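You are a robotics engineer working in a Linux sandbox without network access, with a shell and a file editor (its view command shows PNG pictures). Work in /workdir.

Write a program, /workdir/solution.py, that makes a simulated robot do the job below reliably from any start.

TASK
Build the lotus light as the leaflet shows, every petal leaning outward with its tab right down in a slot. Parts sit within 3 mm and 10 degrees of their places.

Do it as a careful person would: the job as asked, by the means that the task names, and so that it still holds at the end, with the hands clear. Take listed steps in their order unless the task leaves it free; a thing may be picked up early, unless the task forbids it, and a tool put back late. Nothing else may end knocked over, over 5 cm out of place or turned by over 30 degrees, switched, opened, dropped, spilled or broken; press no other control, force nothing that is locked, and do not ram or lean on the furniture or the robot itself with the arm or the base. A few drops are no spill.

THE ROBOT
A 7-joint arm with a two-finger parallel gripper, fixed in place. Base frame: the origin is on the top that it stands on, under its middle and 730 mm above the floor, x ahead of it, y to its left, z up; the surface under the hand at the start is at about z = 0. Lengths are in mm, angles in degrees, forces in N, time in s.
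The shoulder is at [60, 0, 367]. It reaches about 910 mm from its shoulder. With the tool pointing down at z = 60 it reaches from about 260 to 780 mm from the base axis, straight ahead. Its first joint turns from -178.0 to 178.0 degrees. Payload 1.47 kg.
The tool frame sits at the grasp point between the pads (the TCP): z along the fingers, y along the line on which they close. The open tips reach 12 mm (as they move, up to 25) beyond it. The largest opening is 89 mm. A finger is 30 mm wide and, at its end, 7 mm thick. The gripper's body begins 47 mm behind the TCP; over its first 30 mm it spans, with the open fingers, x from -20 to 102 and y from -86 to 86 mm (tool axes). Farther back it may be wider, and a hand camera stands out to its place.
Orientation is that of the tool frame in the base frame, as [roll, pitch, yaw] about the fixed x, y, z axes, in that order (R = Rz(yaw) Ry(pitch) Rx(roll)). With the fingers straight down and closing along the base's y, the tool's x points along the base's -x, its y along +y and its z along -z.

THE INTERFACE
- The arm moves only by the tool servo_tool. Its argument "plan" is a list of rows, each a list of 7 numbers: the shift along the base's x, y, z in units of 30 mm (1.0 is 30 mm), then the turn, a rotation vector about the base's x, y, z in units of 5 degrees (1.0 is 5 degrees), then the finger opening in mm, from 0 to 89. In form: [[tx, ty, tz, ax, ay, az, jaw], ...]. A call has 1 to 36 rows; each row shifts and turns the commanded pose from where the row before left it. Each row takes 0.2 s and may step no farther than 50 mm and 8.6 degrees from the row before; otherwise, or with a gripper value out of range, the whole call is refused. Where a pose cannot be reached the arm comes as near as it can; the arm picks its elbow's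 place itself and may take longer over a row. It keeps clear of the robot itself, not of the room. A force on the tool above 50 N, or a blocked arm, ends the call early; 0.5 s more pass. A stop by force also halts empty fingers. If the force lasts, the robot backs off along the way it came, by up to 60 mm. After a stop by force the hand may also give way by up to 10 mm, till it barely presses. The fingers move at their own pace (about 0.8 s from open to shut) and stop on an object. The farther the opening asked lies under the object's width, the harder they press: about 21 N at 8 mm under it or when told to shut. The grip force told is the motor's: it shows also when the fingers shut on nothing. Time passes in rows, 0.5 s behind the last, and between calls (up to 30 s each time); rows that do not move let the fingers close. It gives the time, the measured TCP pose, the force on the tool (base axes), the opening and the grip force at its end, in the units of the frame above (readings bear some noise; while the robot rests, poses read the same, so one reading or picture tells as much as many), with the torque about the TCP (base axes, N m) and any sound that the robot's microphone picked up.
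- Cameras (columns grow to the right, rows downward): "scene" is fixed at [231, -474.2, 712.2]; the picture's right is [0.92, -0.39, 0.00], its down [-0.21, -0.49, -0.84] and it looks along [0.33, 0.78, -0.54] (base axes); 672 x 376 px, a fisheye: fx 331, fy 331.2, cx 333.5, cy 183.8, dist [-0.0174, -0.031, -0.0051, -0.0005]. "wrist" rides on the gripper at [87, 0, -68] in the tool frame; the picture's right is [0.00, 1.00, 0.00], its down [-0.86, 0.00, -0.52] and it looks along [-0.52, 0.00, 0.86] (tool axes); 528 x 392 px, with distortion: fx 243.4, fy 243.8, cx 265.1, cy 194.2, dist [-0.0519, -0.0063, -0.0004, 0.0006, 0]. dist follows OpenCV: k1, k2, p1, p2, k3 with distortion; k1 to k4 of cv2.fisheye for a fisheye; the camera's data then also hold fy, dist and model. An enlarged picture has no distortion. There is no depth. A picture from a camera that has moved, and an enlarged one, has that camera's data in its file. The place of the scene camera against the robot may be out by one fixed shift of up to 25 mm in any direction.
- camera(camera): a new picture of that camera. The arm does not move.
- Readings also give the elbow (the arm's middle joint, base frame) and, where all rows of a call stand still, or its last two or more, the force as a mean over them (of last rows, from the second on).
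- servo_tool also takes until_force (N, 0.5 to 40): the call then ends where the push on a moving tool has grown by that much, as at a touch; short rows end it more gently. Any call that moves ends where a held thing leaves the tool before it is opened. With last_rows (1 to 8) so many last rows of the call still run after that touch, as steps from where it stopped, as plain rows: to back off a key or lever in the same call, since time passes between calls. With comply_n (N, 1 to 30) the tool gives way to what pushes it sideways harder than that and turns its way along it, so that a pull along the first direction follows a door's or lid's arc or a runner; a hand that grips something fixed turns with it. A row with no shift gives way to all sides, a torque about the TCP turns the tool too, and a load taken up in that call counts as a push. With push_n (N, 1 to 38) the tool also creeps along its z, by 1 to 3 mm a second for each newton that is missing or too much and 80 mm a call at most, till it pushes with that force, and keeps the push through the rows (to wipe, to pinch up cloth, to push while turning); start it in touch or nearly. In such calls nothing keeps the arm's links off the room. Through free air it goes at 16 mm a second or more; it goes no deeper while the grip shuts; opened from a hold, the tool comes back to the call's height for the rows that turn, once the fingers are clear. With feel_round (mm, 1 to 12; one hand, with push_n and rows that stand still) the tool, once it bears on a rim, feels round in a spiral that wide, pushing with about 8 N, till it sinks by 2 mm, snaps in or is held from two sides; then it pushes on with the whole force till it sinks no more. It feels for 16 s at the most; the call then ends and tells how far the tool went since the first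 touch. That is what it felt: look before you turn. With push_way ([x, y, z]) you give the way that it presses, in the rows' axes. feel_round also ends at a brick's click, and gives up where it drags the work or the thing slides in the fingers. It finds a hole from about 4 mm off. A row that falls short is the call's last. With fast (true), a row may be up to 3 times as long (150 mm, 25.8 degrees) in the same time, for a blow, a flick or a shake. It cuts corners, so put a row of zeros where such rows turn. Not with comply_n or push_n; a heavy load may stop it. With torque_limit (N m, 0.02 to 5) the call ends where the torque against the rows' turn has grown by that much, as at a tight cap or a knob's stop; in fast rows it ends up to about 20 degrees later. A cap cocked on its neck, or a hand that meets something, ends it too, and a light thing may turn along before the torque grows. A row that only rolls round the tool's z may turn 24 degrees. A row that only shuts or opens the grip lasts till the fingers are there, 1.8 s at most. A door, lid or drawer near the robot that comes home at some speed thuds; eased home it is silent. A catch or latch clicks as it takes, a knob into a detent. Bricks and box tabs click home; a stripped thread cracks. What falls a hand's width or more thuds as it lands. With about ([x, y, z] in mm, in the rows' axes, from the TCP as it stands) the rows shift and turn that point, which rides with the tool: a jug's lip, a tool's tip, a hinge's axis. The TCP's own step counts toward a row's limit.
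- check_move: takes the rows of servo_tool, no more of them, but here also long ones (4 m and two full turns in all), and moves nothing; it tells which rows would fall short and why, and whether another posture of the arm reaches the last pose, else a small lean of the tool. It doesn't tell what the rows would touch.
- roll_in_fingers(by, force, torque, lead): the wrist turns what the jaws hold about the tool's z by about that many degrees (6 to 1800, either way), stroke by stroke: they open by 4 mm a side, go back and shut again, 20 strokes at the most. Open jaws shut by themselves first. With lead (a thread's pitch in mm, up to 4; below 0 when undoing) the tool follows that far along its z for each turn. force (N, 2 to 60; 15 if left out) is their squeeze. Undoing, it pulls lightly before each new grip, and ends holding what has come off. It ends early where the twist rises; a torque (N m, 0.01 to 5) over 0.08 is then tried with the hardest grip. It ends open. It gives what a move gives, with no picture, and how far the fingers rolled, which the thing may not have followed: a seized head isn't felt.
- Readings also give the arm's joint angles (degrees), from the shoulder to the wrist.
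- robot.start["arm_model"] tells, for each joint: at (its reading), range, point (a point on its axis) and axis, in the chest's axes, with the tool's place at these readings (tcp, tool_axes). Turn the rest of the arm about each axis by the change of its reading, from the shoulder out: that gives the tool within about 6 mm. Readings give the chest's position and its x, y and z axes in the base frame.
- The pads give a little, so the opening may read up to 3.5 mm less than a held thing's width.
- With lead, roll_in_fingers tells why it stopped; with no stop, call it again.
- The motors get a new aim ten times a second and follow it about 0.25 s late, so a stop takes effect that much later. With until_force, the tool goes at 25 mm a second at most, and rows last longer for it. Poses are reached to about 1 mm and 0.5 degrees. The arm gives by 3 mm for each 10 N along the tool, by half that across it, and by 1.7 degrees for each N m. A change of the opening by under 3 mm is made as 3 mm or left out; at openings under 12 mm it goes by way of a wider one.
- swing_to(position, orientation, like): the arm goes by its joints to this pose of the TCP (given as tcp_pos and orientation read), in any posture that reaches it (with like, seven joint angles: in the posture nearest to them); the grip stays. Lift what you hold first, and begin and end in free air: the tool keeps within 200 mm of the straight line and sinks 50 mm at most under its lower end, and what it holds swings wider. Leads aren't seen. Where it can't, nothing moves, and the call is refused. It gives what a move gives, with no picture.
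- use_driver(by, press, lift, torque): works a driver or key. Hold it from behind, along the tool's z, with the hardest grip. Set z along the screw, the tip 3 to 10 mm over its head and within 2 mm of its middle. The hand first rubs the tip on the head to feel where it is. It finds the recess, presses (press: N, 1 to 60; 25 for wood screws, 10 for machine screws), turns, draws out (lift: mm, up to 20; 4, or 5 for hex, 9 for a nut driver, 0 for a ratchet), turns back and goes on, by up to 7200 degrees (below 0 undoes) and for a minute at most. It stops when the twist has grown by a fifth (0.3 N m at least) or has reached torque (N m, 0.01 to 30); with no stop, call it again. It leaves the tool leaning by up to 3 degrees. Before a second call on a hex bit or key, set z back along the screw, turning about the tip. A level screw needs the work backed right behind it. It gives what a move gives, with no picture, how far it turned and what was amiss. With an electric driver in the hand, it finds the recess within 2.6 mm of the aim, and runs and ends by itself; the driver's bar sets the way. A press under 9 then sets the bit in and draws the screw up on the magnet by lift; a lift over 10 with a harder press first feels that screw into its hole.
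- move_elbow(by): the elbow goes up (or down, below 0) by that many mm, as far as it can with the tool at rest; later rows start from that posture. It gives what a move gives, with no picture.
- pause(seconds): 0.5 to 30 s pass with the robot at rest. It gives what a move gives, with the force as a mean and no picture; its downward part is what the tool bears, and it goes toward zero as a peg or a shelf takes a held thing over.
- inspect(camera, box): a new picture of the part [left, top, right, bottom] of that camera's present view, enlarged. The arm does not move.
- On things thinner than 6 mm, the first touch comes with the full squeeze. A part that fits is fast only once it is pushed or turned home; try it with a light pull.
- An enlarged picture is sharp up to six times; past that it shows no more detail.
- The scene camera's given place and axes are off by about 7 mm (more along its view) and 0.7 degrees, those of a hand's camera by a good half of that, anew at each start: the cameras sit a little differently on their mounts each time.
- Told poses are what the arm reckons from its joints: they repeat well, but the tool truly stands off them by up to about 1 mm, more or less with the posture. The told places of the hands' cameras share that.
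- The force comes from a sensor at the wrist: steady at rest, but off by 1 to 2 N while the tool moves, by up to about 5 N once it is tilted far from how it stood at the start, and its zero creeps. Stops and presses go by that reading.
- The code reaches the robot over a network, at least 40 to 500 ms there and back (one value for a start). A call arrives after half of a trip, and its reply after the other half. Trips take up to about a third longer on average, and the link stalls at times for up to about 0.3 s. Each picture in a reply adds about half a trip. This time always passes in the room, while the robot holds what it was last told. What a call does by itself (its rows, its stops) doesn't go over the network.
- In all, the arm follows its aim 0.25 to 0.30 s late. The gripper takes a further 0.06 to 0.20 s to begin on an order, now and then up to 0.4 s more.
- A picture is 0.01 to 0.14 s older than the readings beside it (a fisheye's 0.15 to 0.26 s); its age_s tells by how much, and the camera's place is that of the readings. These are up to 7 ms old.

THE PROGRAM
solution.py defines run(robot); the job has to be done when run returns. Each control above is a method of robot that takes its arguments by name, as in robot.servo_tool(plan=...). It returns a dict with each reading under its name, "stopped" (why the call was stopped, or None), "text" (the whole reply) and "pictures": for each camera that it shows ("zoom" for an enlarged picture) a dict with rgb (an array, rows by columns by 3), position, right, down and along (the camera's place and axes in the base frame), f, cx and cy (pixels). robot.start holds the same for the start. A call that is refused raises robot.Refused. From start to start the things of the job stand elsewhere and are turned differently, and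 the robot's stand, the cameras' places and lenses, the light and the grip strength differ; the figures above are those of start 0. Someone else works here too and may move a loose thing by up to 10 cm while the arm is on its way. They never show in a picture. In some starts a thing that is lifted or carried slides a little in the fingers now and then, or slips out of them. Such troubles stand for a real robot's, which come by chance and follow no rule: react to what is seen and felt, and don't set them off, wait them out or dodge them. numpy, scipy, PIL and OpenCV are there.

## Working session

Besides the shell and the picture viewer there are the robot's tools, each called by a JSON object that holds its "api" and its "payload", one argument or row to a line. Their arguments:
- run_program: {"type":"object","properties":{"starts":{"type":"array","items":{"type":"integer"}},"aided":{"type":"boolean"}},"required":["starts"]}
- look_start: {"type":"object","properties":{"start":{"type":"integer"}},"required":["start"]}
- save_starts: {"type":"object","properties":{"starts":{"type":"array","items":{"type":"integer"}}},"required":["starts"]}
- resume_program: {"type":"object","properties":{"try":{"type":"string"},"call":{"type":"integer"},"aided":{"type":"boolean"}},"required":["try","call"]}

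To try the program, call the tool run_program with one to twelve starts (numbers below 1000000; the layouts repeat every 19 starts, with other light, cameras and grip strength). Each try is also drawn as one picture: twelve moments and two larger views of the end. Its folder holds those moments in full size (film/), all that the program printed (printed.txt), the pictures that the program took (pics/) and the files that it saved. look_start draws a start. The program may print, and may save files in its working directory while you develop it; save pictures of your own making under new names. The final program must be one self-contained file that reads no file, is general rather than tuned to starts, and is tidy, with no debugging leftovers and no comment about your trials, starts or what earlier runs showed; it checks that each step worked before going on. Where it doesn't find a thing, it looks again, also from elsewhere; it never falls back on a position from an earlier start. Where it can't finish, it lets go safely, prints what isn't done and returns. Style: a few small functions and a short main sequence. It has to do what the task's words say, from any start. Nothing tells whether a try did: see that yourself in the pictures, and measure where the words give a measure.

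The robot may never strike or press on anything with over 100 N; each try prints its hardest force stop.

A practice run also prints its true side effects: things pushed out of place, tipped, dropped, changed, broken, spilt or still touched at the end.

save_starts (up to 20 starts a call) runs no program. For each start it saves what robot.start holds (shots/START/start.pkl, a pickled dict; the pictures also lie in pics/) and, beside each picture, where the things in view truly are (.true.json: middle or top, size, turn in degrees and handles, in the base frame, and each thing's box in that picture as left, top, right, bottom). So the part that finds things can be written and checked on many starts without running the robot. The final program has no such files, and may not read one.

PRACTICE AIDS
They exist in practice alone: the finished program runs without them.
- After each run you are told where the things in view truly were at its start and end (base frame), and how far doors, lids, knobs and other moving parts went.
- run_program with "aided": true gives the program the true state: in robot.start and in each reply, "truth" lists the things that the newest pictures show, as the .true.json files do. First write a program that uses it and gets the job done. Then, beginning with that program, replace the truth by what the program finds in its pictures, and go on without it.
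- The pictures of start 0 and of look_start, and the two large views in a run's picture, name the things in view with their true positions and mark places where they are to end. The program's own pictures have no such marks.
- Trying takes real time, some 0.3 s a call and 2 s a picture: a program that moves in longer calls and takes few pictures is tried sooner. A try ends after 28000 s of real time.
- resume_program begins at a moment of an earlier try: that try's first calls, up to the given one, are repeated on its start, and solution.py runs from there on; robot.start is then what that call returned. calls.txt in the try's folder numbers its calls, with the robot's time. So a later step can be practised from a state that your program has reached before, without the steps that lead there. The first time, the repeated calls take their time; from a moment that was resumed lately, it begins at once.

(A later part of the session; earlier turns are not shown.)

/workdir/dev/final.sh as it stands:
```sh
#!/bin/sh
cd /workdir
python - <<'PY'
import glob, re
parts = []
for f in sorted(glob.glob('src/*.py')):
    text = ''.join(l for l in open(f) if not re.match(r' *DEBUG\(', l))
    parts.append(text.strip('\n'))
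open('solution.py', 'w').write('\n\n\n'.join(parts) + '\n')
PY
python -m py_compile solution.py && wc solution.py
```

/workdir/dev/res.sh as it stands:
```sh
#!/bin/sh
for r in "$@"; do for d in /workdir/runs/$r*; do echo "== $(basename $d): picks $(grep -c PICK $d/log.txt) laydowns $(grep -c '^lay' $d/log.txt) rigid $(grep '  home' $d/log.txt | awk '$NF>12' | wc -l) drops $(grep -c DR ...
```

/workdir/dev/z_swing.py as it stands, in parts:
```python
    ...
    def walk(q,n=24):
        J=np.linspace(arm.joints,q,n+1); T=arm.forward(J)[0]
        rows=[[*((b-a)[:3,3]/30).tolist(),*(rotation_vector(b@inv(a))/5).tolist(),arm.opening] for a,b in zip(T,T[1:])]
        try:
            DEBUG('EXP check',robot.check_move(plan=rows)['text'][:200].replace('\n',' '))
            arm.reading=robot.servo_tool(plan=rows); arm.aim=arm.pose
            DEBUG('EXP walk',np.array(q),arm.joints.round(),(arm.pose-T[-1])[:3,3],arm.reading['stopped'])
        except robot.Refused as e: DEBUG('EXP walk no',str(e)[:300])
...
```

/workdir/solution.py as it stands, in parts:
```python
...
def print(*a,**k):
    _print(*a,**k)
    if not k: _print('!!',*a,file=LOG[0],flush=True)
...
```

```bash
cd /workdir; sh dev/res.sh 053; grep -n "LEAN\|NOWAY\|robot's body" runs/053_*/log.txt | cut -c1-220; grep -n "  base\|found base\|PICK\|  home" runs/053_start101/log.txt | cut -c1-150 | awk '/PICK|home|found/ || ($4>0.5||$4<-0.5||$5>0.5||$5<-0.5)' | head -80
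```

```text
== 053_start101: picks 11 laydowns 0 rigid 3 drops 0 t 691.10
641:!! The lotus light is built.
== 053_start83: picks 12 laydowns 1 rigid 5 drops 0 t 704.20
607:!! The lotus light is built.
== 053_start84: picks 12 laydowns 1 rigid 2 drops 0 t 903.70
636:!! The lotus light is built.
== 053_start85: picks 11 laydowns 0 rigid 2 drops 0 t 675.30
584:!! The lotus light is built.
== 053_start88: picks 13 laydowns 2 rigid 2 drops 0 t 827.70
123:!! the pink petal could not be made out in the fingers.
660:!! The lotus light is built.
== 053_start89: picks 12 laydowns 1 rigid 4 drops 0 t 689.30
296:SWING True [ 13. -50.   0. 135.  72.  -3. -49.] [ -7.  -2.  27. 115. 110. -37. -62.] [ 35. -48.  -9. 122. 113. -19. -99.] None
617:!! The lotus light is built.
== 053_start90: picks 11 laydowns 0 rigid 2 drops 0 t 714.50
564:!! The lotus light is built.
== 053_start91: picks 11 laydowns 0 rigid 5 drops 0 t 780.30
588:!! The lotus light is built.
== 053_start92: picks 11 laydowns 0 rigid 2 drops 0 t 790.70
572:!! The lotus light is built.
== 053_start93: picks 13 laydowns 1 rigid 2 drops 0 t 844.40
245:!! the pink petal has left the fingers.
627:!! The lotus light is built.
== 053_start94: picks 15 laydowns 3 rigid 1 drops 0 t 766.90
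179:!! the pink petal has left the fingers.
633:!! The lotus light is built.
== 053_start95: picks 12 laydowns 1 rigid 2 drops 0 t 737.70
611:!! The lotus light is built.
runs/053_start83/log.txt:325:NOWAY the arm found no way to its next place [ -12.  -38.  -12.  151.  -24.   62. -101.] [-94. -60.  31. 158.  39.  69. 129.] [ 321.1 -179.7  327.8]<[ 90.2  15.2 179.8]
runs/053_start92/log.txt:316:NOWAY the arm found no way to its next place [ -12.  -38.  -12.  152.  -24.   63. -102.] [-94. -61.  30. 159.  39.  70. 129.] [ 316.8 -179.1  328.1]<[ 89.9  15.  180. ]
25:PICK tea light [125.89 -67.54   7.38]<[-158.3   -0.4    1.8] hold 0 [-5.    0.   18.06]<[30.  0.  0.] lean 1.81 10.90
46:  base [-0.52 -0.59 -0.02]<[-0. -0. -0.] 0.92
50:  base [-0.36  0.21 -0.23]<[ 0.  -0.  -0.1] 0.96
66:  base [-0.03 -0.03 -0.08]<[-0. -0. -0.] 0.91
68:  home [-0.11  0.26  0.23]<[ 0.1 -0.3  0. ] [-0.20 -0.10 1.30] 37.80 24.20
83:PICK pink petal [-55.13 258.14  22.36]<[-90.    1.5   0.1] hold 0 [-5.   0.  12.5]<[0. 0. 0.] lean 1.52 19.07
101:  base [ 1.12 -0.13  0.01]<[ 0. -0.  0.] 0.93
105:  base [-0.23  0.18 -0.18]<[-0.1  0.   0. ] 0.98
110:  base [-0.05 -0.12 -0.06]<[ 0. -0.  0.] 0.97
122:  home [ 0.28 -0.1   0.02]<[ 0.   0.7 -0.3] [0.50 0.20 2.00] 48.00 2.20
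124:  base [-0.15  0.14 -0.03]<[-0. -0.  0.] 0.96
126:PICK pink petal [-10.28 367.96  22.27]<[-89.7   1.1   0.1] hold 0 [-5.   0.  12.5]<[0. 0. 0.] lean 1.14 21.33
155:  base [-0.13 -0.17 -0.07]<[-0.  0.  0.] 0.98
166:  base [-0.1  -0.08 -0.03]<[-0.  0.  0.] 0.98
168:  home [-0.49 -0.04  0.95]<[0.3 1.5 0.2] [0.00 0.50 0.00] 55.70 17.60
172:PICK pink petal [ 35.01 257.94  22.35]<[-89.9   1.5   0.4] hold 0 [-5.   0.  12.5]<[  0. -10.   0.] lean 11.51 23.48
189:  base [-0.59 -0.64  0.16]<[ 0. -0. -0.] 0.92
193:  base [-0.17  0.36 -0.12]<[-0. -0.  0.] 0.97
216:  home [-0.31 -0.22  0.44]<[-0.1  1.6 -0.1] [-0.20 -0.10 0.50] 47.70 2.80
220:PICK pink petal [ 80.04 367.85  22.26]<[-89.7   1.1   0.6] hold 0 [-5.   0.  12.5]<[ 0. -5.  0.] lean 6.14 25.59
243:  base [0.25 1.46 0.25]<[0.1 0.  0. ] 0.87
263:  base [-0.01 -0.55 -0.05]<[ 0.  0. -0.] 0.96
270:  home [-0.14  0.1   0.49]<[0.  2.3 0.4] [-0.50 1.00 2.20] 47.70 3.20
274:PICK pink petal [-119.87  345.57   16.68]<[145.8  52.9  -1.6] hold 0 [-8.5  0.  17. ]<[ 0. 15.  0.] lean 37.88 27.97
294:  base [-1.57 -2.    0.24]<[ 0.1  0.  -0. ] 0.87
303:  base [-0.22  0.07 -0.05]<[ 0. -0. -0.] 0.98
314:  base [-1.01 -0.55  0.2 ]<[-0.4  0.  -0. ] 0.93
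319:  base [-3.53 -1.69  0.05]<[-2.3 -0.  -0. ] 0.91
351:  base [-0.72 -0.06 -0.14]<[-0.2 -0.  -0. ] 0.96
356:  base [ 0.22 -2.69  0.05]<[-1.2  0.  -0. ] 0.92
358:  home [-0.32  0.11  0.96]<[ 0.1  1.8 -0.6] [-1.40 0.40 3.00] 55.00 27.90
360:  base [ 0.51 -0.18  0.  ]<[-0.1  0.  -0. ] 0.96
372:PICK white petal [-100.09 -331.56   22.8 ]<[-89.9   2.3   0.2] hold 0 [-5.    0.   14.62]<[0. 0. 0.] lean 2.29 34.61
390:  base [ 0.32 -0.67  0.17]<[-0.1 -0.   0. ] 0.91
394:  base [ 0.13 -0.54 -0.08]<[-0.1  0.   0. ] 0.94
404:  base [-0.23 -0.02 -0.08]<[-0.  0.  0.] 0.94
417:  home [ 0.27  0.35 -0.03]<[ 0.1  0.9 -0.1] [-0.20 0.30 0.70] 33.60 4.00
421:PICK white petal [ -55.14 -231.7    22.92]<[-89.9   2.1   0.2] hold 0 [ 6.    0.   14.62]<[ 0. -5.  0.] lean 7.13 37.60
438:  base [-1.2   0.74  0.07]<[-0.1  0.  -0. ] 0.83
442:  base [ 1.08 -0.61 -0.06]<[-0. -0.  0.] 0.95
452:  base [-0.02 -0.03 -0.08]<[ 0. -0.  0.] 0.97
460:  home [ 0.27 -0.07 -0.07]<[ 0.   0.5 -0.2] [-0.20 0.00 0.50] 33.90 3.70
464:PICK white petal [  -9.88 -331.46   23.06]<[-89.8   2.4   0.8] hold 0 [ 6.    0.   14.62]<[0. 0. 0.] lean 2.55 40.29
487:  base [-0.06  0.16 -0.17]<[ 0.  0. -0.] 0.87
501:  base [ 0.53  0.23 -0.12]<[-0.1 -0.  -0. ] 0.86
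507:  base [-0.09  0.03 -0.01]<[0.2 0.  0. ] 0.94
509:  home [ 0.31 -0.77 -0.07]<[-0.   0.7 -0.2] [0.00 0.40 0.20] 35.20 2.80
513:PICK white petal [  34.95 -231.56   23.16]<[-89.6   2.3   0.6] hold 0 [ 6.    0.   14.62]<[0. 0. 0.] lean 2.34 43.05
533:  base [-0.34 -1.07  0.09]<[-0.2  0.  -0. ] 0.79
537:  base [-0.33  0.23 -0.08]<[-0. -0. -0.] 0.95
542:  base [-0.15  0.16 -0.09]<[ 0. -0. -0.] 0.94
558:  base [-0.06 -0.2  -0.04]<[-0. -0. -0.] 0.95
564:  base [-0.2   0.35 -0.02]<[-0.  0. -0.] 0.94
566:  home [0.04 0.19 0.39]<[ 0.3 -1.1  0.8] [-0.70 0.20 2.70] 33.60 3.60
568:  base [-2.51  1.   -0.23]<[-0.7  0.   0. ] 0.54
569:  base [-2.58  0.82  0.65]<[-1.4  0.  -0.1] 0.57
571:PICK white petal [  79.95 -331.55   23.23]<[-89.4   2.2   0.8] hold 0 [ 6.    0.   14.62]<[0. 0. 0.] lean 2.32 46.72
592:  base [0.56 1.16 0.11]<[-0.2  0.   0. ] 0.70
606:  base [0. 0. 0.]<[-0.  0. -0.] 0
615:  base [0. 0. 0.]<[-0.  0. -0.] 0
616:  base [0.38 0.13 0.59]<[-0.1  0.1 -0.1] 0.54
617:  base [-1.19  0.53  0.  ]<[-1.1  0.   0. ] 0
618:  base [0.37 0.15 0.56]<[-0.1  0.1 -0.1] 0.54
620:  home [ 0.26 -0.65  0.25]<[ 0.   0.2 -0.9] [0.00 0.50 0.10] 33.90 3.70
622:  base [-0.53  0.25 -0.03]<[-0.2 -0.   0. ] 0.71
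628:  base [ 0.12 -1.22  0.01]<[-0.1 -0.  -0. ] 0.58
```

View /workdir/runs/053_start101/film.png

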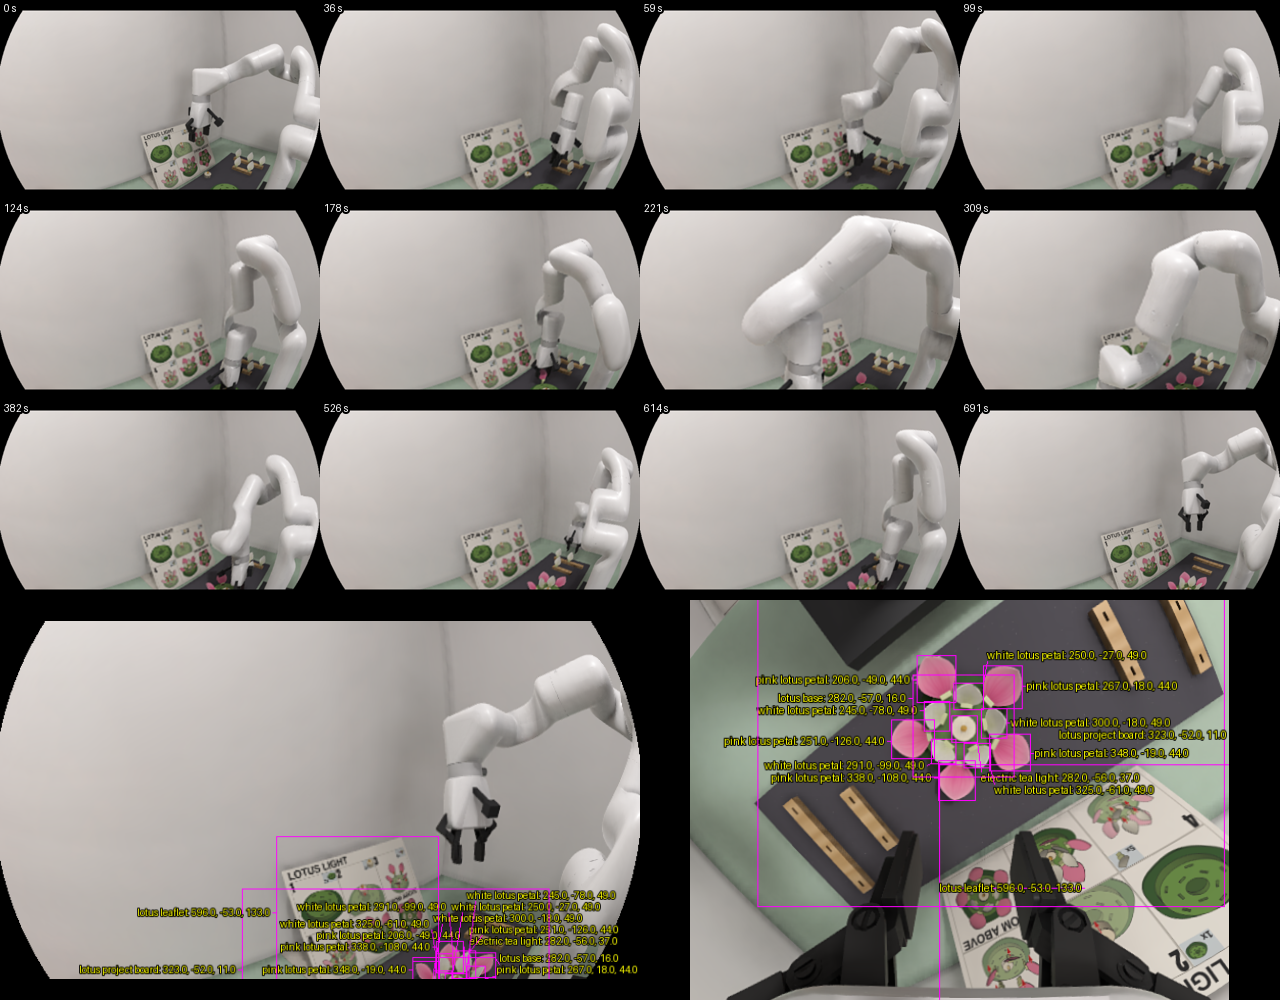

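```bash
cd /workdir; sed -n 274,362p runs/053_start101/log.txt | cut -c1-170
```

```text
PICK pink petal [-119.87  345.57   16.68]<[145.8  52.9  -1.6] hold 0 [-8.5  0.  17. ]<[ 0. 15.  0.] lean 37.88 27.97
  reach 1 True [ 43.   9. -23. 154. 165. -18. -74.]
  reach 1 True [ 85.  33.  12. 114. 141. -66. -23.]
photo 68 348.70 [171.1 318.3 190.2]<[ -33.7  -37.8 -178.8]
  seen [0.79 0.27 0.33]<[0.5 0.3 0.3] 0.86
photo 69 350.30 [170.2 317.9  76.9]<[ -33.   -38.3 -179.6]
  seen [ 1.12  0.29 -0.02]<[ 0.7 -0.1  0.5] 0.86
  move 355.80 short by [0.78 4.1  2.16]  []
  closed 48.30 6.00 [2.30 6.40 3.20]
  grip 46.42 47.70 2.70
photo 70 362.60 [170.6 317.8  65.7]<[-32.6 -37.6 179.9]
  held [-0.74  2.92 -0.31]<[-5.2  1.   3.5] 0.85 47.70 2.70
  reach 1 True [ 88.  51.  10. 110. 135. -56. -13.]
  leg [ 84.  33.  13. 114. 141. -67. -24.] [  88.  -35.  -87.  148.  144.  -58. -153.] z 190.00 312.00 lean 41 len 593.00 374.00
  reach 1 True [  88.  -38.  -86.  149.  141.  -60. -149.]
place pink petal [21.57  3.21 39.02]<[-174.7  -16.2 -177.2] True True
  grip 46.42 47.70 2.40
photo 71 369.20 [226.4 -50.8 190. ]<[   6.4   15.7 -175.7]
  held [ 1.31  1.28 -0.02]<[-2.5 -2.3  1. ] 0.82 47.70 2.40
photo 72 369.20 [226.4 -50.8 190. ]<[   6.4   15.7 -175.7]
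  base [-1.57 -2.    0.24]<[ 0.1  0.  -0. ] 0.87
  grip 46.42 47.40 2.80
photo 73 376.30 [224.9 -52.8  95.3]<[   9.3   13.3 -175.2]
  held [-0.02  0.04  0.05]<[-0.4 -0.  -0.3] 0.84 47.40 2.80
  base [ 0.45  0.41 -0.12]<[-0. -0. -0.] 0.99
  foot [ 0.19  0.13 12.41]<[-0.2  0.1 -0.1] [0.10 0.00 0.00]
  grip 46.42 47.40 2.80
photo 74 377.80 [225.2 -51.9  86. ]<[   9.3   13.3 -175.2]
  held [-0.03  0.04  0.02]<[0.  0.1 0.1] 0.84 47.40 2.80
  base [-0.22  0.07 -0.05]<[ 0. -0. -0.] 0.98
  foot [-0.18 -0.66  3.18]<[-0.2  0.2 -0. ] [0.00 0.00 0.10]
  grip 46.42 47.40 2.80
photo 75 379.80 [225.7 -52.2  78.2]<[   9.3   13.3 -175.2]
  held [-0.66 -0.07  0.63]<[0.1 0.7 0.1] 0.86 47.40 2.80
  base [ 0.41  0.07 -0.1 ]<[ 0. -0. -0.] 0.97
  foot [-1.08 -0.4  -3.89]<[-0.2  0.9  0. ] [-0.20 0.10 0.10]
  move 382.00 short by [-0.38 -0.12  1.45] stopped in row 4: the force on the tool changed by as much as was aske []
  grip 46.42 48.30 4.40
photo 76 382.00 [225.1 -52.8  68.2]<[   9.9   14.  -175.2]
  held [-1.55 -0.15  2.86]<[5.7 4.3 7. ] 0.72 48.30 4.40
  base [-1.01 -0.55  0.2 ]<[-0.4  0.  -0. ] 0.93
  foot [ -3.56   1.41 -11.22]<[6.5 4.5 7.1] [0.50 0.40 -0.10]
  grip 46.42 47.40 2.00
photo 77 385.80 [225.5 -52.9  85.9]<[   9.4   14.  -175.2]
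  held [ 4.24 -0.39 -3.92]<[-2.  -9.2 -3.9] 0.70 47.40 2.00
  base [-3.53 -1.69  0.05]<[-2.3 -0.  -0. ] 0.91
  foot [-1.54  1.71  2.09]<[ 5.2 -4.5  3. ] [0.10 0.10 -0.20]
  grip 46.42 47.40 2.70
photo 78 387.10 [221.  -53.8  85.8]<[   4.2    9.1 -172.5]
  held [ 0.02 -0.12 -0.02]<[-2.3  0.  -2.6] 0.81 47.40 2.70
  base [ 0.27 -0.3  -0.12]<[-0.2 -0.  -0. ] 0.99
  foot [-0.45 -0.54  2.92]<[-2.6  0.  -2.8] [0.00 0.20 -0.20]
  move 389.20 short by [-0.84 -0.29  2.41] stopped in row 5: the force on the tool changed by as much as was aske []
  grip 46.42 47.70 2.90
photo 79 389.20 [220.  -52.4  81.4]<[   5.8    9.5 -174.6]
  held [-0.61  0.11  1.11]<[-0.7  2.3 -0.4] 0.78 47.70 2.90
  base [ 0.2   0.39 -0.06]<[-0.2 -0.  -0. ] 0.98
  foot [-0.17  0.4  -0.39]<[-1.1  2.3 -1.1] [-0.80 0.50 0.30]
  grip 46.42 47.40 2.40
photo 80 393.20 [220.4 -52.2  99. ]<[   5.8    9.4 -174.6]
  held [-0.42  0.03  0.19]<[-0.4  0.5 -0.4] 0.84 47.40 2.40
  base [ 0.   -0.08  0.02]<[-0.1  0.   0. ] 0.98
  foot [-2.12  0.12 17.42]<[-1.5  2.9 -1.5] [0.00 0.30 -0.30]
  grip 46.42 47.40 2.20
photo 81 394.90 [221.4 -51.2  84.5]<[   6.9   12.5 -175.7]
  held [-0.04 -0.09  0.02]<[0.4 0.2 0. ] 0.85 47.40 2.20
  base [ 0.17 -0.23  0.21]<[ 0.  0. -0.] 0.98
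  foot [-0.61 -0.07  2.09]<[0.2 0.3 0.1] [0.00 -0.10 0.10]
  grip 46.42 47.40 2.20
photo 82 397.00 [221.6 -51.   78.2]<[   6.6   12.6 -175.6]
  held [-1.03  0.05  0.9 ]<[-0.4  1.6 -0. ] 0.86 47.40 2.20
  base [ 0.05  0.34 -0.13]<[-0. -0. -0.] 0.98
  foot [-2.06  0.08 -3.19]<[-0.5  1.7 -0. ] [0.00 0.30 -0.10]
  move 399.10 short by [-0.15 -0.11  2.77] stopped in row 5: the force on the tool changed by as much as was aske []
  grip 46.42 48.00 3.50
photo 83 399.10 [221.1 -51.1  69. ]<[   7.2   14.  -175.6]
  held [-0.75 -0.21  1.04]<[0.9 1.9 0.7] 0.86 48.00 3.50
  base [-0.72 -0.06 -0.14]<[-0.2 -0.  -0. ] 0.96
  foot [ -2.14   0.32 -11.46]<[1.2 2.3 0.9] [0.10 0.10 0.00]
  grip 46.42 55.00 27.90
photo 84 404.10 [221.3 -51.8  66.4]<[   6.2   16.4 -174.5]
  held [-1.04  1.1   1.56]<[-1.   2.  -0.7] 0.85 55.00 27.90
  base [ 0.22 -2.69  0.05]<[-1.2  0.  -0. ] 0.92
  foot [ -1.25  -0.03 -13.03]<[ 0.1  1.8 -0.6] [-1.40 0.40 3.00]
  home [-0.32  0.11  0.96]<[ 0.1  1.8 -0.6] [-1.40 0.40 3.00] 55.00 27.90
photo 85 408.10 [221.3 -51.  105.8]<[   6.1   16.2 -174.5]
  base [ 0.51 -0.18  0.  ]<[-0.1  0.  -0. ] 0.96
  sits pink petal [0.19 0.19 0.13]<[-0.5  0.4 -0.4] 0.90
  reach 1 True [ 104.  -44. -107.  152.  126.  -50. -138.]
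```

```bash
cd /workdir; rm -rf src_v053; cp -r src src_v053; sh dev/final.sh; grep -n "DEBUG\|pickle\|time\.\|open(\|truth" solution.py; awk 'length>120{print FILENAME": "FNR}' solution.py; python -m pyflakes solution.py 2>/dev/null; python - <<'EOF'
import ast,re,collections
src=open('/workdir/solution.py').read()
tree=ast.parse(src)
names=[]
for n in ast.walk(tree):
    if isinstance(n,(ast.FunctionDef,ast.ClassDef)): names.append(n.name)
    if isinstance(n,ast.Import): names+= [a.asname or a.name for a in n.names]
    if isinstance(n,ast.ImportFrom): names+= [a.asname or a.name for a in n.names]
    if isinstance(n,ast.Name) and isinstance(n.ctx,ast.Store): names.append(n.id)
    if isinstance(n,ast.Attribute) and isinstance(n.ctx,ast.Store): names.append(n.attr)
    if isinstance(n,ast.arg): names.append(n.arg)
for k in sorted(set(names)):
    if len(re.findall(r'\b'+k+r'\b',src))<2: print('unused',k)
L=sorted(((n.end_lineno-n.lineno+1,n.name) for n in ast.walk(tree) if isinstance(n,ast.FunctionDef)),reverse=True)
print(len(L),L[:10])
EOF
grep -n "#" solution.py | grep -v -- "-----"; md5sum solution.py
```

```text
 1585 10011 79555 solution.py
159 [(40, 'refine'), (40, 'detect'), (34, 'plans'), (29, 'measure_held'), (27, 'postures'), (25, 'travel'), (25, 'resting_poses'), (24, 'outline'), (23, 'inverse'), (23, '__init__')]
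98:# A place to grip a part: the jaws close along the frame's y, from the opening to the width.
320:RACKS = [(-10, 260, 65), (-10, -230, 65), (-10, 370, 110), (-10, -330, 110)]  # on the board: middle, half length
325:SLOPE = turn('y', -54)  # of the leaflet
335:REACHES = (4, 3, 2, 1.2, 0.8, 0.6)  # how far from the outline an edge is sought, round by round
508:HOVER = 190  # from this height on, the hand and its load clear all parts
589:    # Middles of balls that cover the links, each from the joint that carries it.
1015:                               for part, T in self.loose):  # a petal stands there: has the flower been moved?
1030:        for view in views:  # each view is brought in line with the flower as a whole
1168:# A way to take a part: how the hand stands to the hold, its exact pose on the part, and postures to set it down in.
1373:    in_hand[1, 3] -= (in_hand @ plan.hold.frame)[1, 3]  # the jaws centre what they grip
a998df482512620daea2929b0c3f3b91  solution.py
```

{"api": "run_program", "payload": {
  "starts": [102,103,104,105,106,107,108,109,110,111,112,113]
}}

```text
start 102: the program ran to its end; ended at 759 s after 555 calls; force stops 0; side effects: none; picture: runs/054_start102/film.png
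truly, at the start (base frame, mm): electric tea light middle [408.0, -151.0, 25.0], turned 72.0 degrees; pink lotus petal middle [172.0, 356.0, 14.0], turned 23.0 degrees; pink lotus petal middle [314.0, 347.0, 40.0], turned -90.0 degrees; pink lotus petal middle [404.0, 347.0, 40.0], turned -90.0 degrees; pink lotus petal middle [269.0, 237.0, 40.0], turned -90.0 degrees; pink lotus petal middle [359.0, 237.0, 40.0], turned -90.0 degrees; white lotus petal middle [224.0, -340.0, 45.0], turned -90.0 degrees; white lotus petal middle [314.0, -340.0, 45.0], turned -90.0 degrees; white lotus petal middle [469.0, -325.0, 10.0], turned 14.0 degrees; white lotus petal middle [269.0, -240.0, 45.0], turned -90.0 degrees; white lotus petal middle [359.0, -240.0, 45.0], turned -90.0 degrees; lotus leaflet middle [597.0, -32.0, 133.0], turned -92.0 degrees; lotus project board middle [324.0, 0.0, 11.0], turned -90.0 degrees; lotus base middle [289.0, 0.0, 16.0], turned -90.0 degrees
truly, at the end (base frame, mm): electric tea light middle [289.0, 2.0, 37.0], turned 68.0 degrees; pink lotus petal middle [213.0, 2.0, 44.0], turned -180.0 degrees; pink lotus petal middle [350.0, 47.0, 44.0], turned 36.0 degrees; pink lotus petal middle [265.0, 74.0, 44.0], turned 108.0 degrees; pink lotus petal middle [350.0, -42.0, 44.0], turned -36.0 degrees; pink lotus petal middle [265.0, -70.0, 44.0], turned -108.0 degrees; white lotus petal middle [332.0, 2.0, 49.0], turned 0.0 degrees; white lotus petal middle [302.0, 43.0, 49.0], turned 72.0 degrees; white lotus petal middle [254.0, 28.0, 49.0], turned 144.0 degrees; white lotus petal middle [302.0, -39.0, 49.0], turned -72.0 degrees; white lotus petal middle [254.0, -23.0, 49.0], turned -144.0 degrees; lotus base middle [289.0, 2.0, 16.0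], turned -90.0 degrees; lotus project board middle [324.0, 0.0, 11.0], turned -90.0 degrees; lotus leaflet middle [597.0, -32.0, 133.0], turned -92.0 degrees
Looking again: the white petal could not be lined up with its seat.
The lotus light is built.

start 103: the program ran to its end; ended at 681 s after 511 calls; force stops 0; side effects: none; picture: runs/054_start103/film.png
truly, at the start (base frame, mm): electric tea light middle [455.0, 83.0, 25.0], turned 92.0 degrees; pink lotus petal middle [157.0, 519.0, 7.0], turned 80.0 degrees; pink lotus petal middle [314.0, 497.0, 40.0], turned -90.0 degrees; pink lotus petal middle [404.0, 497.0, 40.0], turned -90.0 degrees; pink lotus petal middle [276.0, 401.0, 22.0], turned 30.0 degrees; pink lotus petal middle [359.0, 387.0, 40.0], turned -90.0 degrees; white lotus petal middle [224.0, -190.0, 45.0], turned -90.0 degrees; white lotus petal middle [314.0, -190.0, 45.0], turned -90.0 degrees; white lotus petal middle [404.0, -190.0, 45.0], turned -90.0 degrees; white lotus petal middle [269.0, -90.0, 45.0], turned -90.0 degrees; white lotus petal middle [359.0, -90.0, 45.0], turned -90.0 degrees; lotus base middle [289.0, 150.0, 16.0], turned -90.0 degrees; lotus project board middle [324.0, 150.0, 11.0], turned -90.0 degrees; lotus leaflet middle [596.0, 155.0, 133.0], turned -90.0 degrees
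truly, at the end (base frame, mm): electric tea light middle [289.0, 150.0, 37.0], turned 79.0 degrees; pink lotus petal middle [213.0, 150.0, 44.0], turned 180.0 degrees; pink lotus petal middle [351.0, 106.0, 44.0], turned -36.0 degrees; pink lotus petal middle [266.0, 78.0, 44.0], turned -108.0 degrees; pink lotus petal middle [351.0, 194.0, 44.0], turned 36.0 degrees; pink lotus petal middle [266.0, 222.0, 44.0], turned 108.0 degrees; white lotus petal middle [332.0, 150.0, 49.0], turned 0.0 degrees; white lotus petal middle [302.0, 110.0, 49.0], turned -71.0 degrees; white lotus petal middle [255.0, 125.0, 49.0], turned -144.0 degrees; white lotus petal middle [302.0, 190.0, 50.0], turned 72.0 degrees; white lotus petal middle [255.0, 175.0, 49.0], turned 144.0 degrees; lotus base middle [289.0, 150.0, 16.0], turned -90.0 degrees; lotus project board middle [324.0, 150.0, 11.0], turned -90.0 degrees
The lotus light is built.

start 104: the program ran to its end; ended at 802 s after 583 calls; force stops 0; side effects: none; picture: runs/054_start104/film.png
truly, at the start (base frame, mm): electric tea light middle [440.0, -120.0, 25.0], turned -164.0 degrees; pink lotus petal middle [224.0, 247.0, 40.0], turned -90.0 degrees; pink lotus petal middle [314.0, 247.0, 40.0], turned -90.0 degrees; pink lotus petal middle [404.0, 247.0, 40.0], turned -90.0 degrees; pink lotus petal middle [269.0, 137.0, 40.0], turned -90.0 degrees; pink lotus petal middle [359.0, 137.0, 40.0], turned -90.0 degrees; white lotus petal middle [224.0, -440.0, 45.0], turned -90.0 degrees; white lotus petal middle [314.0, -440.0, 45.0], turned -90.0 degrees; white lotus petal middle [404.0, -440.0, 45.0], turned -90.0 degrees; white lotus petal middle [269.0, -340.0, 45.0], turned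 -90.0 degrees; white lotus petal middle [359.0, -340.0, 45.0], turned -90.0 degrees; lotus base middle [289.0, -100.0, 16.0], turned -90.0 degrees; lotus project board middle [324.0, -100.0, 11.0], turned -90.0 degrees; lotus leaflet middle [589.0, -100.0, 133.0], turned -90.0 degrees
truly, at the end (base frame, mm): electric tea light middle [292.0, -101.0, 37.0], turned 176.0 degrees; pink lotus petal middle [353.0, -145.0, 44.0], turned -36.0 degrees; pink lotus petal middle [268.0, -173.0, 44.0], turned -108.0 degrees; pink lotus petal middle [216.0, -101.0, 44.0], turned -180.0 degrees; pink lotus petal middle [353.0, -56.0, 44.0], turned 36.0 degrees; pink lotus petal middle [268.0, -29.0, 44.0], turned 108.0 degrees; white lotus petal middle [335.0, -101.0, 49.0], turned 0.0 degrees; white lotus petal middle [305.0, -60.0, 49.0], turned 72.0 degrees; white lotus petal middle [257.0, -76.0, 49.0], turned 144.0 degrees; white lotus petal middle [305.0, -142.0, 49.0], turned -72.0 degrees; white lotus petal middle [258.0, -126.0, 49.0], turned -144.0 degrees; lotus base middle [292.0, -101.0, 16.0], turned -90.0 degrees; lotus project board middle [324.0, -100.0, 11.0], turned -90.0 degrees; lotus leaflet middle [589.0, -100.0, 133.0], turned -90.0 degrees
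Looking again: the tea light is no longer where it was.
The lotus light is built.

start 105: the program ran to its end; ended at 715 s after 555 calls; force stops 0; side effects: none; picture: runs/054_start105/film.png
truly, at the start (base frame, mm): electric tea light middle [424.0, -468.0, 25.0], turned 98.0 degrees; pink lotus petal middle [209.0, 20.0, 22.0], turned 122.0 degrees; pink lotus petal middle [314.0, -3.0, 40.0], turned -90.0 degrees; pink lotus petal middle [404.0, -3.0, 40.0], turned -90.0 degrees; pink lotus petal middle [269.0, -113.0, 40.0], turned -90.0 degrees; pink lotus petal middle [359.0, -113.0, 40.0], turned -90.0 degrees; white lotus petal middle [224.0, -690.0, 45.0], turned -90.0 degrees; white lotus petal middle [314.0, -690.0, 45.0], turned -90.0 degrees; white lotus petal middle [404.0, -690.0, 45.0], turned -90.0 degrees; white lotus petal middle [269.0, -590.0, 45.0], turned -90.0 degrees; white lotus petal middle [359.0, -590.0, 45.0], turned -90.0 degrees; lotus base middle [289.0, -350.0, 16.0], turned -90.0 degrees; lotus project board middle [324.0, -350.0, 11.0], turned -90.0 degrees
truly, at the end (base frame, mm): electric tea light middle [291.0, -352.0, 37.0], turned 84.0 degrees; pink lotus petal middle [266.0, -281.0, 44.0], turned 109.0 degrees; pink lotus petal middle [269.0, -425.0, 44.0], turned -107.0 degrees; pink lotus petal middle [215.0, -354.0, 44.0], turned -179.0 degrees; pink lotus petal middle [353.0, -396.0, 44.0], turned -35.0 degrees; pink lotus petal middle [351.0, -307.0, 44.0], turned 37.0 degrees; white lotus petal middle [305.0, -393.0, 49.0], turned -71.0 degrees; white lotus petal middle [256.0, -378.0, 49.0], turned -143.0 degrees; white lotus petal middle [255.0, -328.0, 49.0], turned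 145.0 degrees; white lotus petal middle [333.0, -351.0, 49.0], turned 1.0 degrees; white lotus petal middle [303.0, -312.0, 50.0], turned 73.0 degrees; lotus base middle [291.0, -352.0, 16.0], turned -89.0 degrees; lotus project board middle [324.0, -350.0, 11.0], turned -90.0 degrees
The lotus light is built.

start 106: the program ran to its end; ended at 829 s after 554 calls; force stops 0; side effects: none; picture: runs/054_start106/film.png
truly, at the start (base frame, mm): electric tea light middle [447.0, -187.0, 25.0], turned 169.0 degrees; pink lotus petal middle [224.0, 197.0, 40.0], turned -90.0 degrees; pink lotus petal middle [314.0, 197.0, 40.0], turned -90.0 degrees; pink lotus petal middle [483.0, 211.0, 8.0], turned 77.0 degrees; pink lotus petal middle [269.0, 87.0, 40.0], turned -90.0 degrees; pink lotus petal middle [359.0, 87.0, 40.0], turned -90.0 degrees; white lotus petal middle [224.0, -490.0, 45.0], turned -90.0 degrees; white lotus petal middle [314.0, -490.0, 45.0], turned -90.0 degrees; white lotus petal middle [459.0, -443.0, 10.0], turned 88.0 degrees; white lotus petal middle [269.0, -390.0, 45.0], turned -90.0 degrees; white lotus petal middle [359.0, -390.0, 45.0], turned -90.0 degrees; lotus leaflet middle [596.0, -134.0, 133.0], turned -90.0 degrees; lotus project board middle [324.0, -150.0, 11.0], turned -90.0 degrees; lotus base middle [289.0, -150.0, 16.0], turned -90.0 degrees
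truly, at the end (base frame, mm): electric tea light middle [288.0, -151.0, 37.0], turned 161.0 degrees; pink lotus petal middle [349.0, -195.0, 44.0], turned -36.0 degrees; pink lotus petal middle [265.0, -223.0, 44.0], turned -108.0 degrees; pink lotus petal middle [212.0, -152.0, 44.0], turned -180.0 degrees; pink lotus petal middle [349.0, -106.0, 44.0], turned 36.0 degrees; pink lotus petal middle [264.0, -79.0, 44.0], turned 108.0 degrees; white lotus petal middle [331.0, -151.0, 49.0], turned 0.0 degrees; white lotus petal middle [301.0, -110.0, 49.0], turned 72.0 degrees; white lotus petal middle [253.0, -126.0, 49.0], turned 145.0 degrees; white lotus petal middle [301.0, -191.0, 49.0], turned -71.0 degrees; white lotus petal middle [253.0, -176.0, 49.0], turned -144.0 degrees; lotus base middle [288.0, -151.0, 16.0], turned -90.0 degrees; lotus project board middle [324.0, -150.0, 11.0], turned -90.0 degrees; lotus leaflet middle [596.0, -134.0, 133.0], turned -90.0 degrees
The lotus light is built.

start 107: the program ran to its end; ended at 796 s after 607 calls; force stops 0; side effects: none; picture: runs/054_start107/film.png
truly, at the start (base frame, mm): electric tea light middle [441.0, 116.0, 25.0], turned -45.0 degrees; pink lotus petal middle [-16.0, 333.0, 40.0], turned -45.0 degrees; pink lotus petal middle [44.0, 422.0, 22.0], turned 117.0 degrees; pink lotus petal middle [139.0, 477.0, 12.0], turned -131.0 degrees; pink lotus petal middle [93.0, 287.0, 40.0], turned -45.0 degrees; pink lotus petal middle [157.0, 351.0, 40.0], turned -45.0 degrees; white lotus petal middle [469.0, -153.0, 45.0], turned -45.0 degrees; white lotus petal middle [533.0, -89.0, 45.0], turned -45.0 degrees; white lotus petal middle [691.0, 56.0, 4.0],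 turned 31.0 degrees; white lotus petal middle [431.0, -50.0, 45.0], turned -45.0 degrees; white lotus petal middle [494.0, 13.0, 45.0], turned -45.0 degrees; lotus leaflet middle [487.0, 346.0, 133.0], turned -45.0 degrees; lotus project board middle [300.0, 158.0, 11.0], turned -45.0 degrees; lotus base middle [275.0, 134.0, 16.0], turned -45.0 degrees
truly, at the end (base frame, mm): electric tea light middle [274.0, 134.0, 37.0], turned -56.0 degrees; pink lotus petal middle [350.0, 147.0, 44.0], turned 9.0 degrees; pink lotus petal middle [207.0, 168.0, 44.0], turned 153.0 degrees; pink lotus petal middle [221.0, 80.0, 44.0], turned -135.0 degrees; pink lotus petal middle [286.0, 209.0, 44.0], turned 81.0 degrees; pink lotus petal middle [309.0, 67.0, 44.0], turned -63.0 degrees; white lotus petal middle [312.0, 115.0, 49.0], turned -27.0 degrees; white lotus petal middle [268.0, 92.0, 49.0], turned -99.0 degrees; white lotus petal middle [232.0, 127.0, 49.0], turned -171.0 degrees; white lotus petal middle [305.0, 164.0, 49.0], turned 45.0 degrees; white lotus petal middle [255.0, 173.0, 49.0], turned 117.0 degrees; lotus base middle [275.0, 134.0, 16.0], turned -45.0 degrees; lotus project board middle [300.0, 158.0, 11.0], turned -45.0 degrees; lotus leaflet middle [487.0, 346.0, 133.0], turned -45.0 degrees
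Looking again: the pink petal has left the fingers.
The lotus light is built.

start 108: the program ran to its end; ended at 690 s after 574 calls; force stops 0; side effects: none; picture: runs/054_start108/film.png
truly, at the start (base frame, mm): electric tea light middle [425.0, -230.0, 25.0], turned -65.0 degrees; pink lotus petal middle [224.0, 197.0, 40.0], turned -90.0 degrees; pink lotus petal middle [314.0, 197.0, 40.0], turned -90.0 degrees; pink lotus petal middle [446.0, 196.0, 18.0], turned 135.0 degrees; pink lotus petal middle [269.0, 87.0, 40.0], turned -90.0 degrees; pink lotus petal middle [359.0, 87.0, 40.0], turned -90.0 degrees; white lotus petal middle [224.0, -490.0, 45.0], turned -90.0 degrees; white lotus petal middle [314.0, -490.0, 45.0], turned -90.0 degrees; white lotus petal middle [404.0, -490.0, 45.0], turned -90.0 degrees; white lotus petal middle [269.0, -390.0, 45.0], turned -90.0 degrees; white lotus petal middle [359.0, -390.0, 45.0], turned -90.0 degrees; lotus base middle [289.0, -150.0, 16.0], turned -90.0 degrees; lotus project board middle [324.0, -150.0, 11.0], turned -90.0 degrees
truly, at the end (base frame, mm): electric tea light middle [286.0, -153.0, 37.0], turned -52.0 degrees; pink lotus petal middle [348.0, -108.0, 44.0], turned 36.0 degrees; pink lotus petal middle [263.0, -81.0, 44.0], turned 108.0 degrees; pink lotus petal middle [211.0, -153.0, 44.0], turned -180.0 degrees; pink lotus petal middle [264.0, -225.0, 44.0], turned -108.0 degrees; pink lotus petal middle [348.0, -197.0, 44.0], turned -36.0 degrees; white lotus petal middle [330.0, -153.0, 49.0], turned 0.0 degrees; white lotus petal middle [300.0, -112.0, 49.0], turned 72.0 degrees; white lotus petal middle [253.0, -128.0, 50.0], turned 143.0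 degrees; white lotus petal middle [300.0, -193.0, 49.0], turned -72.0 degrees; white lotus petal middle [253.0, -178.0, 49.0], turned -143.0 degrees; lotus base middle [287.0, -153.0, 16.0], turned -90.0 degrees; lotus project board middle [322.0, -152.0, 11.0], turned -90.0 degrees; lotus leaflet middle [597.0, -137.0, 133.0], turned -92.0 degrees
Looking again: the pink petal did not come free.
The lotus light is built.

start 109: the program ran to its end; ended at 875 s after 591 calls; force stops 0; side effects: none; picture: runs/054_start109/film.png
truly, at the start (base frame, mm): electric tea light middle [418.0, -193.0, 25.0], turned 158.0 degrees; pink lotus petal middle [224.0, 197.0, 40.0], turned -90.0 degrees; pink lotus petal middle [314.0, 197.0, 40.0], turned -90.0 degrees; pink lotus petal middle [467.0, 205.0, 10.0], turned 111.0 degrees; pink lotus petal middle [269.0, 87.0, 40.0], turned -90.0 degrees; pink lotus petal middle [359.0, 87.0, 40.0], turned -90.0 degrees; white lotus petal middle [224.0, -490.0, 45.0], turned -90.0 degrees; white lotus petal middle [314.0, -490.0, 45.0], turned -90.0 degrees; white lotus petal middle [404.0, -490.0, 45.0], turned -90.0 degrees; white lotus petal middle [269.0, -390.0, 45.0], turned -90.0 degrees; white lotus petal middle [359.0, -390.0, 45.0], turned -90.0 degrees; lotus base middle [289.0, -150.0, 16.0], turned -90.0 degrees; lotus project board middle [324.0, -150.0, 11.0], turned -90.0 degrees; lotus leaflet middle [598.0, -122.0, 133.0], turned -88.0 degrees
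truly, at the end (base frame, mm): electric tea light middle [285.0, -147.0, 37.0], turned 164.0 degrees; pink lotus petal middle [351.0, -184.0, 44.0], turned -29.0 degrees; pink lotus petal middle [270.0, -221.0, 44.0], turned -101.0 degrees; pink lotus petal middle [210.0, -155.0, 44.0], turned -173.0 degrees; pink lotus petal middle [340.0, -95.0, 44.0], turned 43.0 degrees; pink lotus petal middle [253.0, -78.0, 44.0], turned 115.0 degrees; white lotus petal middle [328.0, -141.0, 49.0], turned 7.0 degrees; white lotus petal middle [294.0, -105.0, 49.0], turned 79.0 degrees; white lotus petal middle [247.0, -126.0, 49.0], turned 151.0 degrees; white lotus petal middle [303.0, -185.0, 49.0], turned -65.0 degrees; white lotus petal middle [253.0, -176.0, 49.0], turned -137.0 degrees; lotus base middle [285.0, -147.0, 16.0], turned -83.0 degrees; lotus project board middle [324.0, -150.0, 11.0], turned -90.0 degrees; lotus leaflet middle [598.0, -122.0, 133.0], turned -88.0 degrees
Looking again: the pink petal did not go into its seat.
The lotus light is built.

start 110: the program ran to its end; ended at 914 s after 683 calls; force stops 0; side effects: none; picture: runs/054_start110/film.png
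truly, at the start (base frame, mm): electric tea light middle [415.0, -145.0, 25.0], turned 139.0 degrees; pink lotus petal middle [224.0, 247.0, 40.0], turned -90.0 degrees; pink lotus petal middle [314.0, 247.0, 40.0], turned -90.0 degrees; pink lotus petal middle [404.0, 247.0, 40.0], turned -90.0 degrees; pink lotus petal middle [269.0, 137.0, 40.0], turned -90.0 degrees; pink lotus petal middle [359.0, 137.0, 40.0], turned -90.0 degrees; white lotus petal middle [224.0, -440.0, 45.0], turned -90.0 degrees; white lotus petal middle [314.0, -440.0, 45.0], turned -90.0 degrees; white lotus petal middle [404.0, -440.0, 45.0], turned -90.0 degrees; white lotus petal middle [269.0, -340.0, 45.0], turned -90.0 degrees; white lotus petal middle [359.0, -340.0, 45.0], turned -90.0 degrees; lotus base middle [289.0, -100.0, 16.0], turned -90.0 degrees; lotus project board middle [324.0, -100.0, 11.0], turned -90.0 degrees; lotus leaflet middle [597.0, -93.0, 133.0], turned -91.0 degrees
truly, at the end (base frame, mm): electric tea light middle [288.0, -100.0, 37.0], turned 146.0 degrees; pink lotus petal middle [351.0, -142.0, 44.0], turned -34.0 degrees; pink lotus petal middle [267.0, -173.0, 44.0], turned -106.0 degrees; pink lotus petal middle [347.0, -53.0, 44.0], turned 38.0 degrees; pink lotus petal middle [212.0, -102.0, 44.0], turned -178.0 degrees; pink lotus petal middle [261.0, -29.0, 44.0], turned 110.0 degrees; white lotus petal middle [330.0, -98.0, 49.0], turned 3.0 degrees; white lotus petal middle [299.0, -59.0, 49.0], turned 74.0 degrees; white lotus petal middle [252.0, -76.0, 49.0], turned 146.0 degrees; white lotus petal middle [303.0, -139.0, 49.0], turned -70.0 degrees; white lotus petal middle [255.0, -126.0, 50.0], turned -142.0 degrees; lotus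 base middle [288.0, -100.0, 16.0], turned -88.0 degrees; lotus project board middle [323.0, -101.0, 11.0], turned -90.0 degrees; lotus leaflet middle [597.0, -93.0, 133.0], turned -91.0 degrees
Looking again: the pink petal has left the fingers.
The lotus light is built.

start 111: the program ran to its end; ended at 736 s after 524 calls; force stops 0; side effects: none; picture: runs/054_start111/film.png
truly, at the start (base frame, mm): electric tea light middle [450.0, -67.0, 25.0], turned -7.0 degrees; pink lotus petal middle [224.0, 347.0, 40.0], turned -90.0 degrees; pink lotus petal middle [321.0, 326.0, 18.0], turned 85.0 degrees; pink lotus petal middle [404.0, 347.0, 40.0], turned -90.0 degrees; pink lotus petal middle [269.0, 237.0, 40.0], turned -90.0 degrees; pink lotus petal middle [359.0, 237.0, 40.0], turned -90.0 degrees; white lotus petal middle [140.0, -318.0, 6.0], turned 168.0 degrees; white lotus petal middle [314.0, -340.0, 45.0], turned -90.0 degrees; white lotus petal middle [404.0, -340.0, 45.0], turned -90.0 degrees; white lotus petal middle [269.0, -240.0, 45.0], turned -90.0 degrees; white lotus petal middle [359.0, -240.0, 45.0], turned -90.0 degrees; lotus base middle [289.0, 0.0, 16.0], turned -90.0 degrees; lotus project board middle [324.0, 0.0, 11.0], turned -90.0 degrees
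truly, at the end (base frame, mm): electric tea light middle [288.0, -4.0, 37.0], turned -17.0 degrees; pink lotus petal middle [349.0, -49.0, 44.0], turned -37.0 degrees; pink lotus petal middle [213.0, -2.0, 44.0], turned 179.0 degrees; pink lotus petal middle [266.0, 69.0, 44.0], turned 107.0 degrees; pink lotus petal middle [351.0, 40.0, 44.0], turned 35.0 degrees; pink lotus petal middle [264.0, -75.0, 44.0], turned -109.0 degrees; white lotus petal middle [253.0, -28.0, 49.0], turned -145.0 degrees; white lotus petal middle [301.0, -45.0, 49.0], turned -73.0 degrees; white lotus petal middle [254.0, 22.0, 49.0], turned 143.0 degrees; white lotus petal middle [331.0, -4.0, 49.0], turned -1.0 degrees; white lotus petal middle [302.0, 37.0, 49.0], turned 71.0 degrees; lotus base middle [288.0, -4.0, 16.0], turned -91.0 degrees; lotus project board middle [324.0, 0.0, 11.0], turned -90.0 degrees; lotus leaflet middle [601.0, 5.0, 133.0], turned -89.0 degrees
Looking again: the white petal does not sit right.
The lotus light is built.

start 112: the program ran to its end; ended at 675 s after 537 calls; force stops 0; side effects: none; picture: runs/054_start112/film.png
truly, at the start (base frame, mm): electric tea light middle [406.0, -157.0, 25.0], turned -91.0 degrees; pink lotus petal middle [224.0, 247.0, 40.0], turned -90.0 degrees; pink lotus petal middle [310.0, 241.0, 21.0], turned 60.0 degrees; pink lotus petal middle [450.0, 283.0, 14.0], turned -155.0 degrees; pink lotus petal middle [269.0, 137.0, 40.0], turned -90.0 degrees; pink lotus petal middle [359.0, 137.0, 40.0], turned -90.0 degrees; white lotus petal middle [224.0, -440.0, 45.0], turned -90.0 degrees; white lotus petal middle [314.0, -440.0, 45.0], turned -90.0 degrees; white lotus petal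 middle [404.0, -440.0, 45.0], turned -90.0 degrees; white lotus petal middle [269.0, -340.0, 45.0], turned -90.0 degrees; white lotus petal middle [359.0, -340.0, 45.0], turned -90.0 degrees; lotus leaflet middle [597.0, -133.0, 133.0], turned -89.0 degrees; lotus project board middle [324.0, -100.0, 11.0], turned -90.0 degrees; lotus base middle [289.0, -100.0, 16.0], turned -90.0 degrees
truly, at the end (base frame, mm): electric tea light middle [289.0, -100.0, 37.0], turned -88.0 degrees; pink lotus petal middle [352.0, -143.0, 44.0], turned -35.0 degrees; pink lotus petal middle [265.0, -29.0, 44.0], turned 109.0 degrees; pink lotus petal middle [213.0, -102.0, 44.0], turned -179.0 degrees; pink lotus petal middle [350.0, -55.0, 44.0], turned 37.0 degrees; pink lotus petal middle [267.0, -173.0, 44.0], turned -107.0 degrees; white lotus petal middle [332.0, -100.0, 49.0], turned 1.0 degrees; white lotus petal middle [301.0, -59.0, 49.0], turned 73.0 degrees; white lotus petal middle [255.0, -77.0, 50.0], turned 146.0 degrees; white lotus petal middle [304.0, -141.0, 49.0], turned -71.0 degrees; white lotus petal middle [256.0, -126.0, 49.0], turned -142.0 degrees; lotus base middle [289.0, -100.0, 16.0], turned -89.0 degrees; lotus project board middle [324.0, -100.0, 11.0], turned -90.0 degrees; lotus leaflet middle [597.0, -133.0, 133.0], turned -89.0 degrees
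The lotus light is built.

start 113: the program ran to its end; ended at 1148 s after 801 calls; force stops 0; side effects: none; picture: runs/054_start113/film.png
truly, at the start (base frame, mm): electric tea light middle [418.0, 66.0, 25.0], turned -165.0 degrees; pink lotus petal middle [404.0, 497.0, 40.0], turned -90.0 degrees; pink lotus petal middle [269.0, 387.0, 40.0], turned -90.0 degrees; pink lotus petal middle [359.0, 387.0, 40.0], turned -90.0 degrees; white lotus petal middle [224.0, -190.0, 45.0], turned -90.0 degrees; white lotus petal middle [314.0, -190.0, 45.0], turned -90.0 degrees; white lotus petal middle [504.0, -162.0, 6.0], turned 18.0 degrees; white lotus petal middle [269.0, -90.0, 45.0], turned -90.0 degrees; white lotus petal middle [359.0, -90.0, 45.0], turned -90.0 degrees; lotus leaflet middle [598.0, 169.0, 133.0], turned -89.0 degrees; lotus project board middle [324.0, 150.0, 11.0], turned -90.0 degrees; lotus base middle [289.0, 150.0, 16.0], turned -90.0 degrees
truly, at the end (base frame, mm): electric tea light middle [288.0, 149.0, 37.0], turned -169.0 degrees; pink lotus petal middle [265.0, 221.0, 44.0], turned 108.0 degrees; pink lotus petal middle [265.0, 77.0, 44.0], turned -108.0 degrees; pink lotus petal middle [349.0, 194.0, 44.0], turned 36.0 degrees; pink lotus petal middle [212.0, 149.0, 44.0], turned -180.0 degrees; pink lotus petal middle [350.0, 105.0, 44.0], turned -36.0 degrees; white lotus petal middle [331.0, 150.0, 49.0], turned 0.0 degrees; white lotus petal middle [302.0, 108.0, 49.0], turned -72.0 degrees; white lotus petal middle [253.0, 174.0, 49.0], turned 144.0 degrees; white lotus petal middle [301.0, 190.0, 49.0], turned 72.0 degrees; white lotus petal middle [253.0, 124.0, 49.0], turned -144.0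 degrees; lotus base middle [288.0, 149.0, 16.0], turned -90.0 degrees; lotus project board middle [324.0, 150.0, 11.0], turned -90.0 degrees
Looking again: the pink petal has left the fingers.
Looking again: the fingers met something on the way to the pink petal.
Looking again: the white petal has left the fingers.
Looking again: the fingers met something on the way to the white petal.
The lotus light is built.
```

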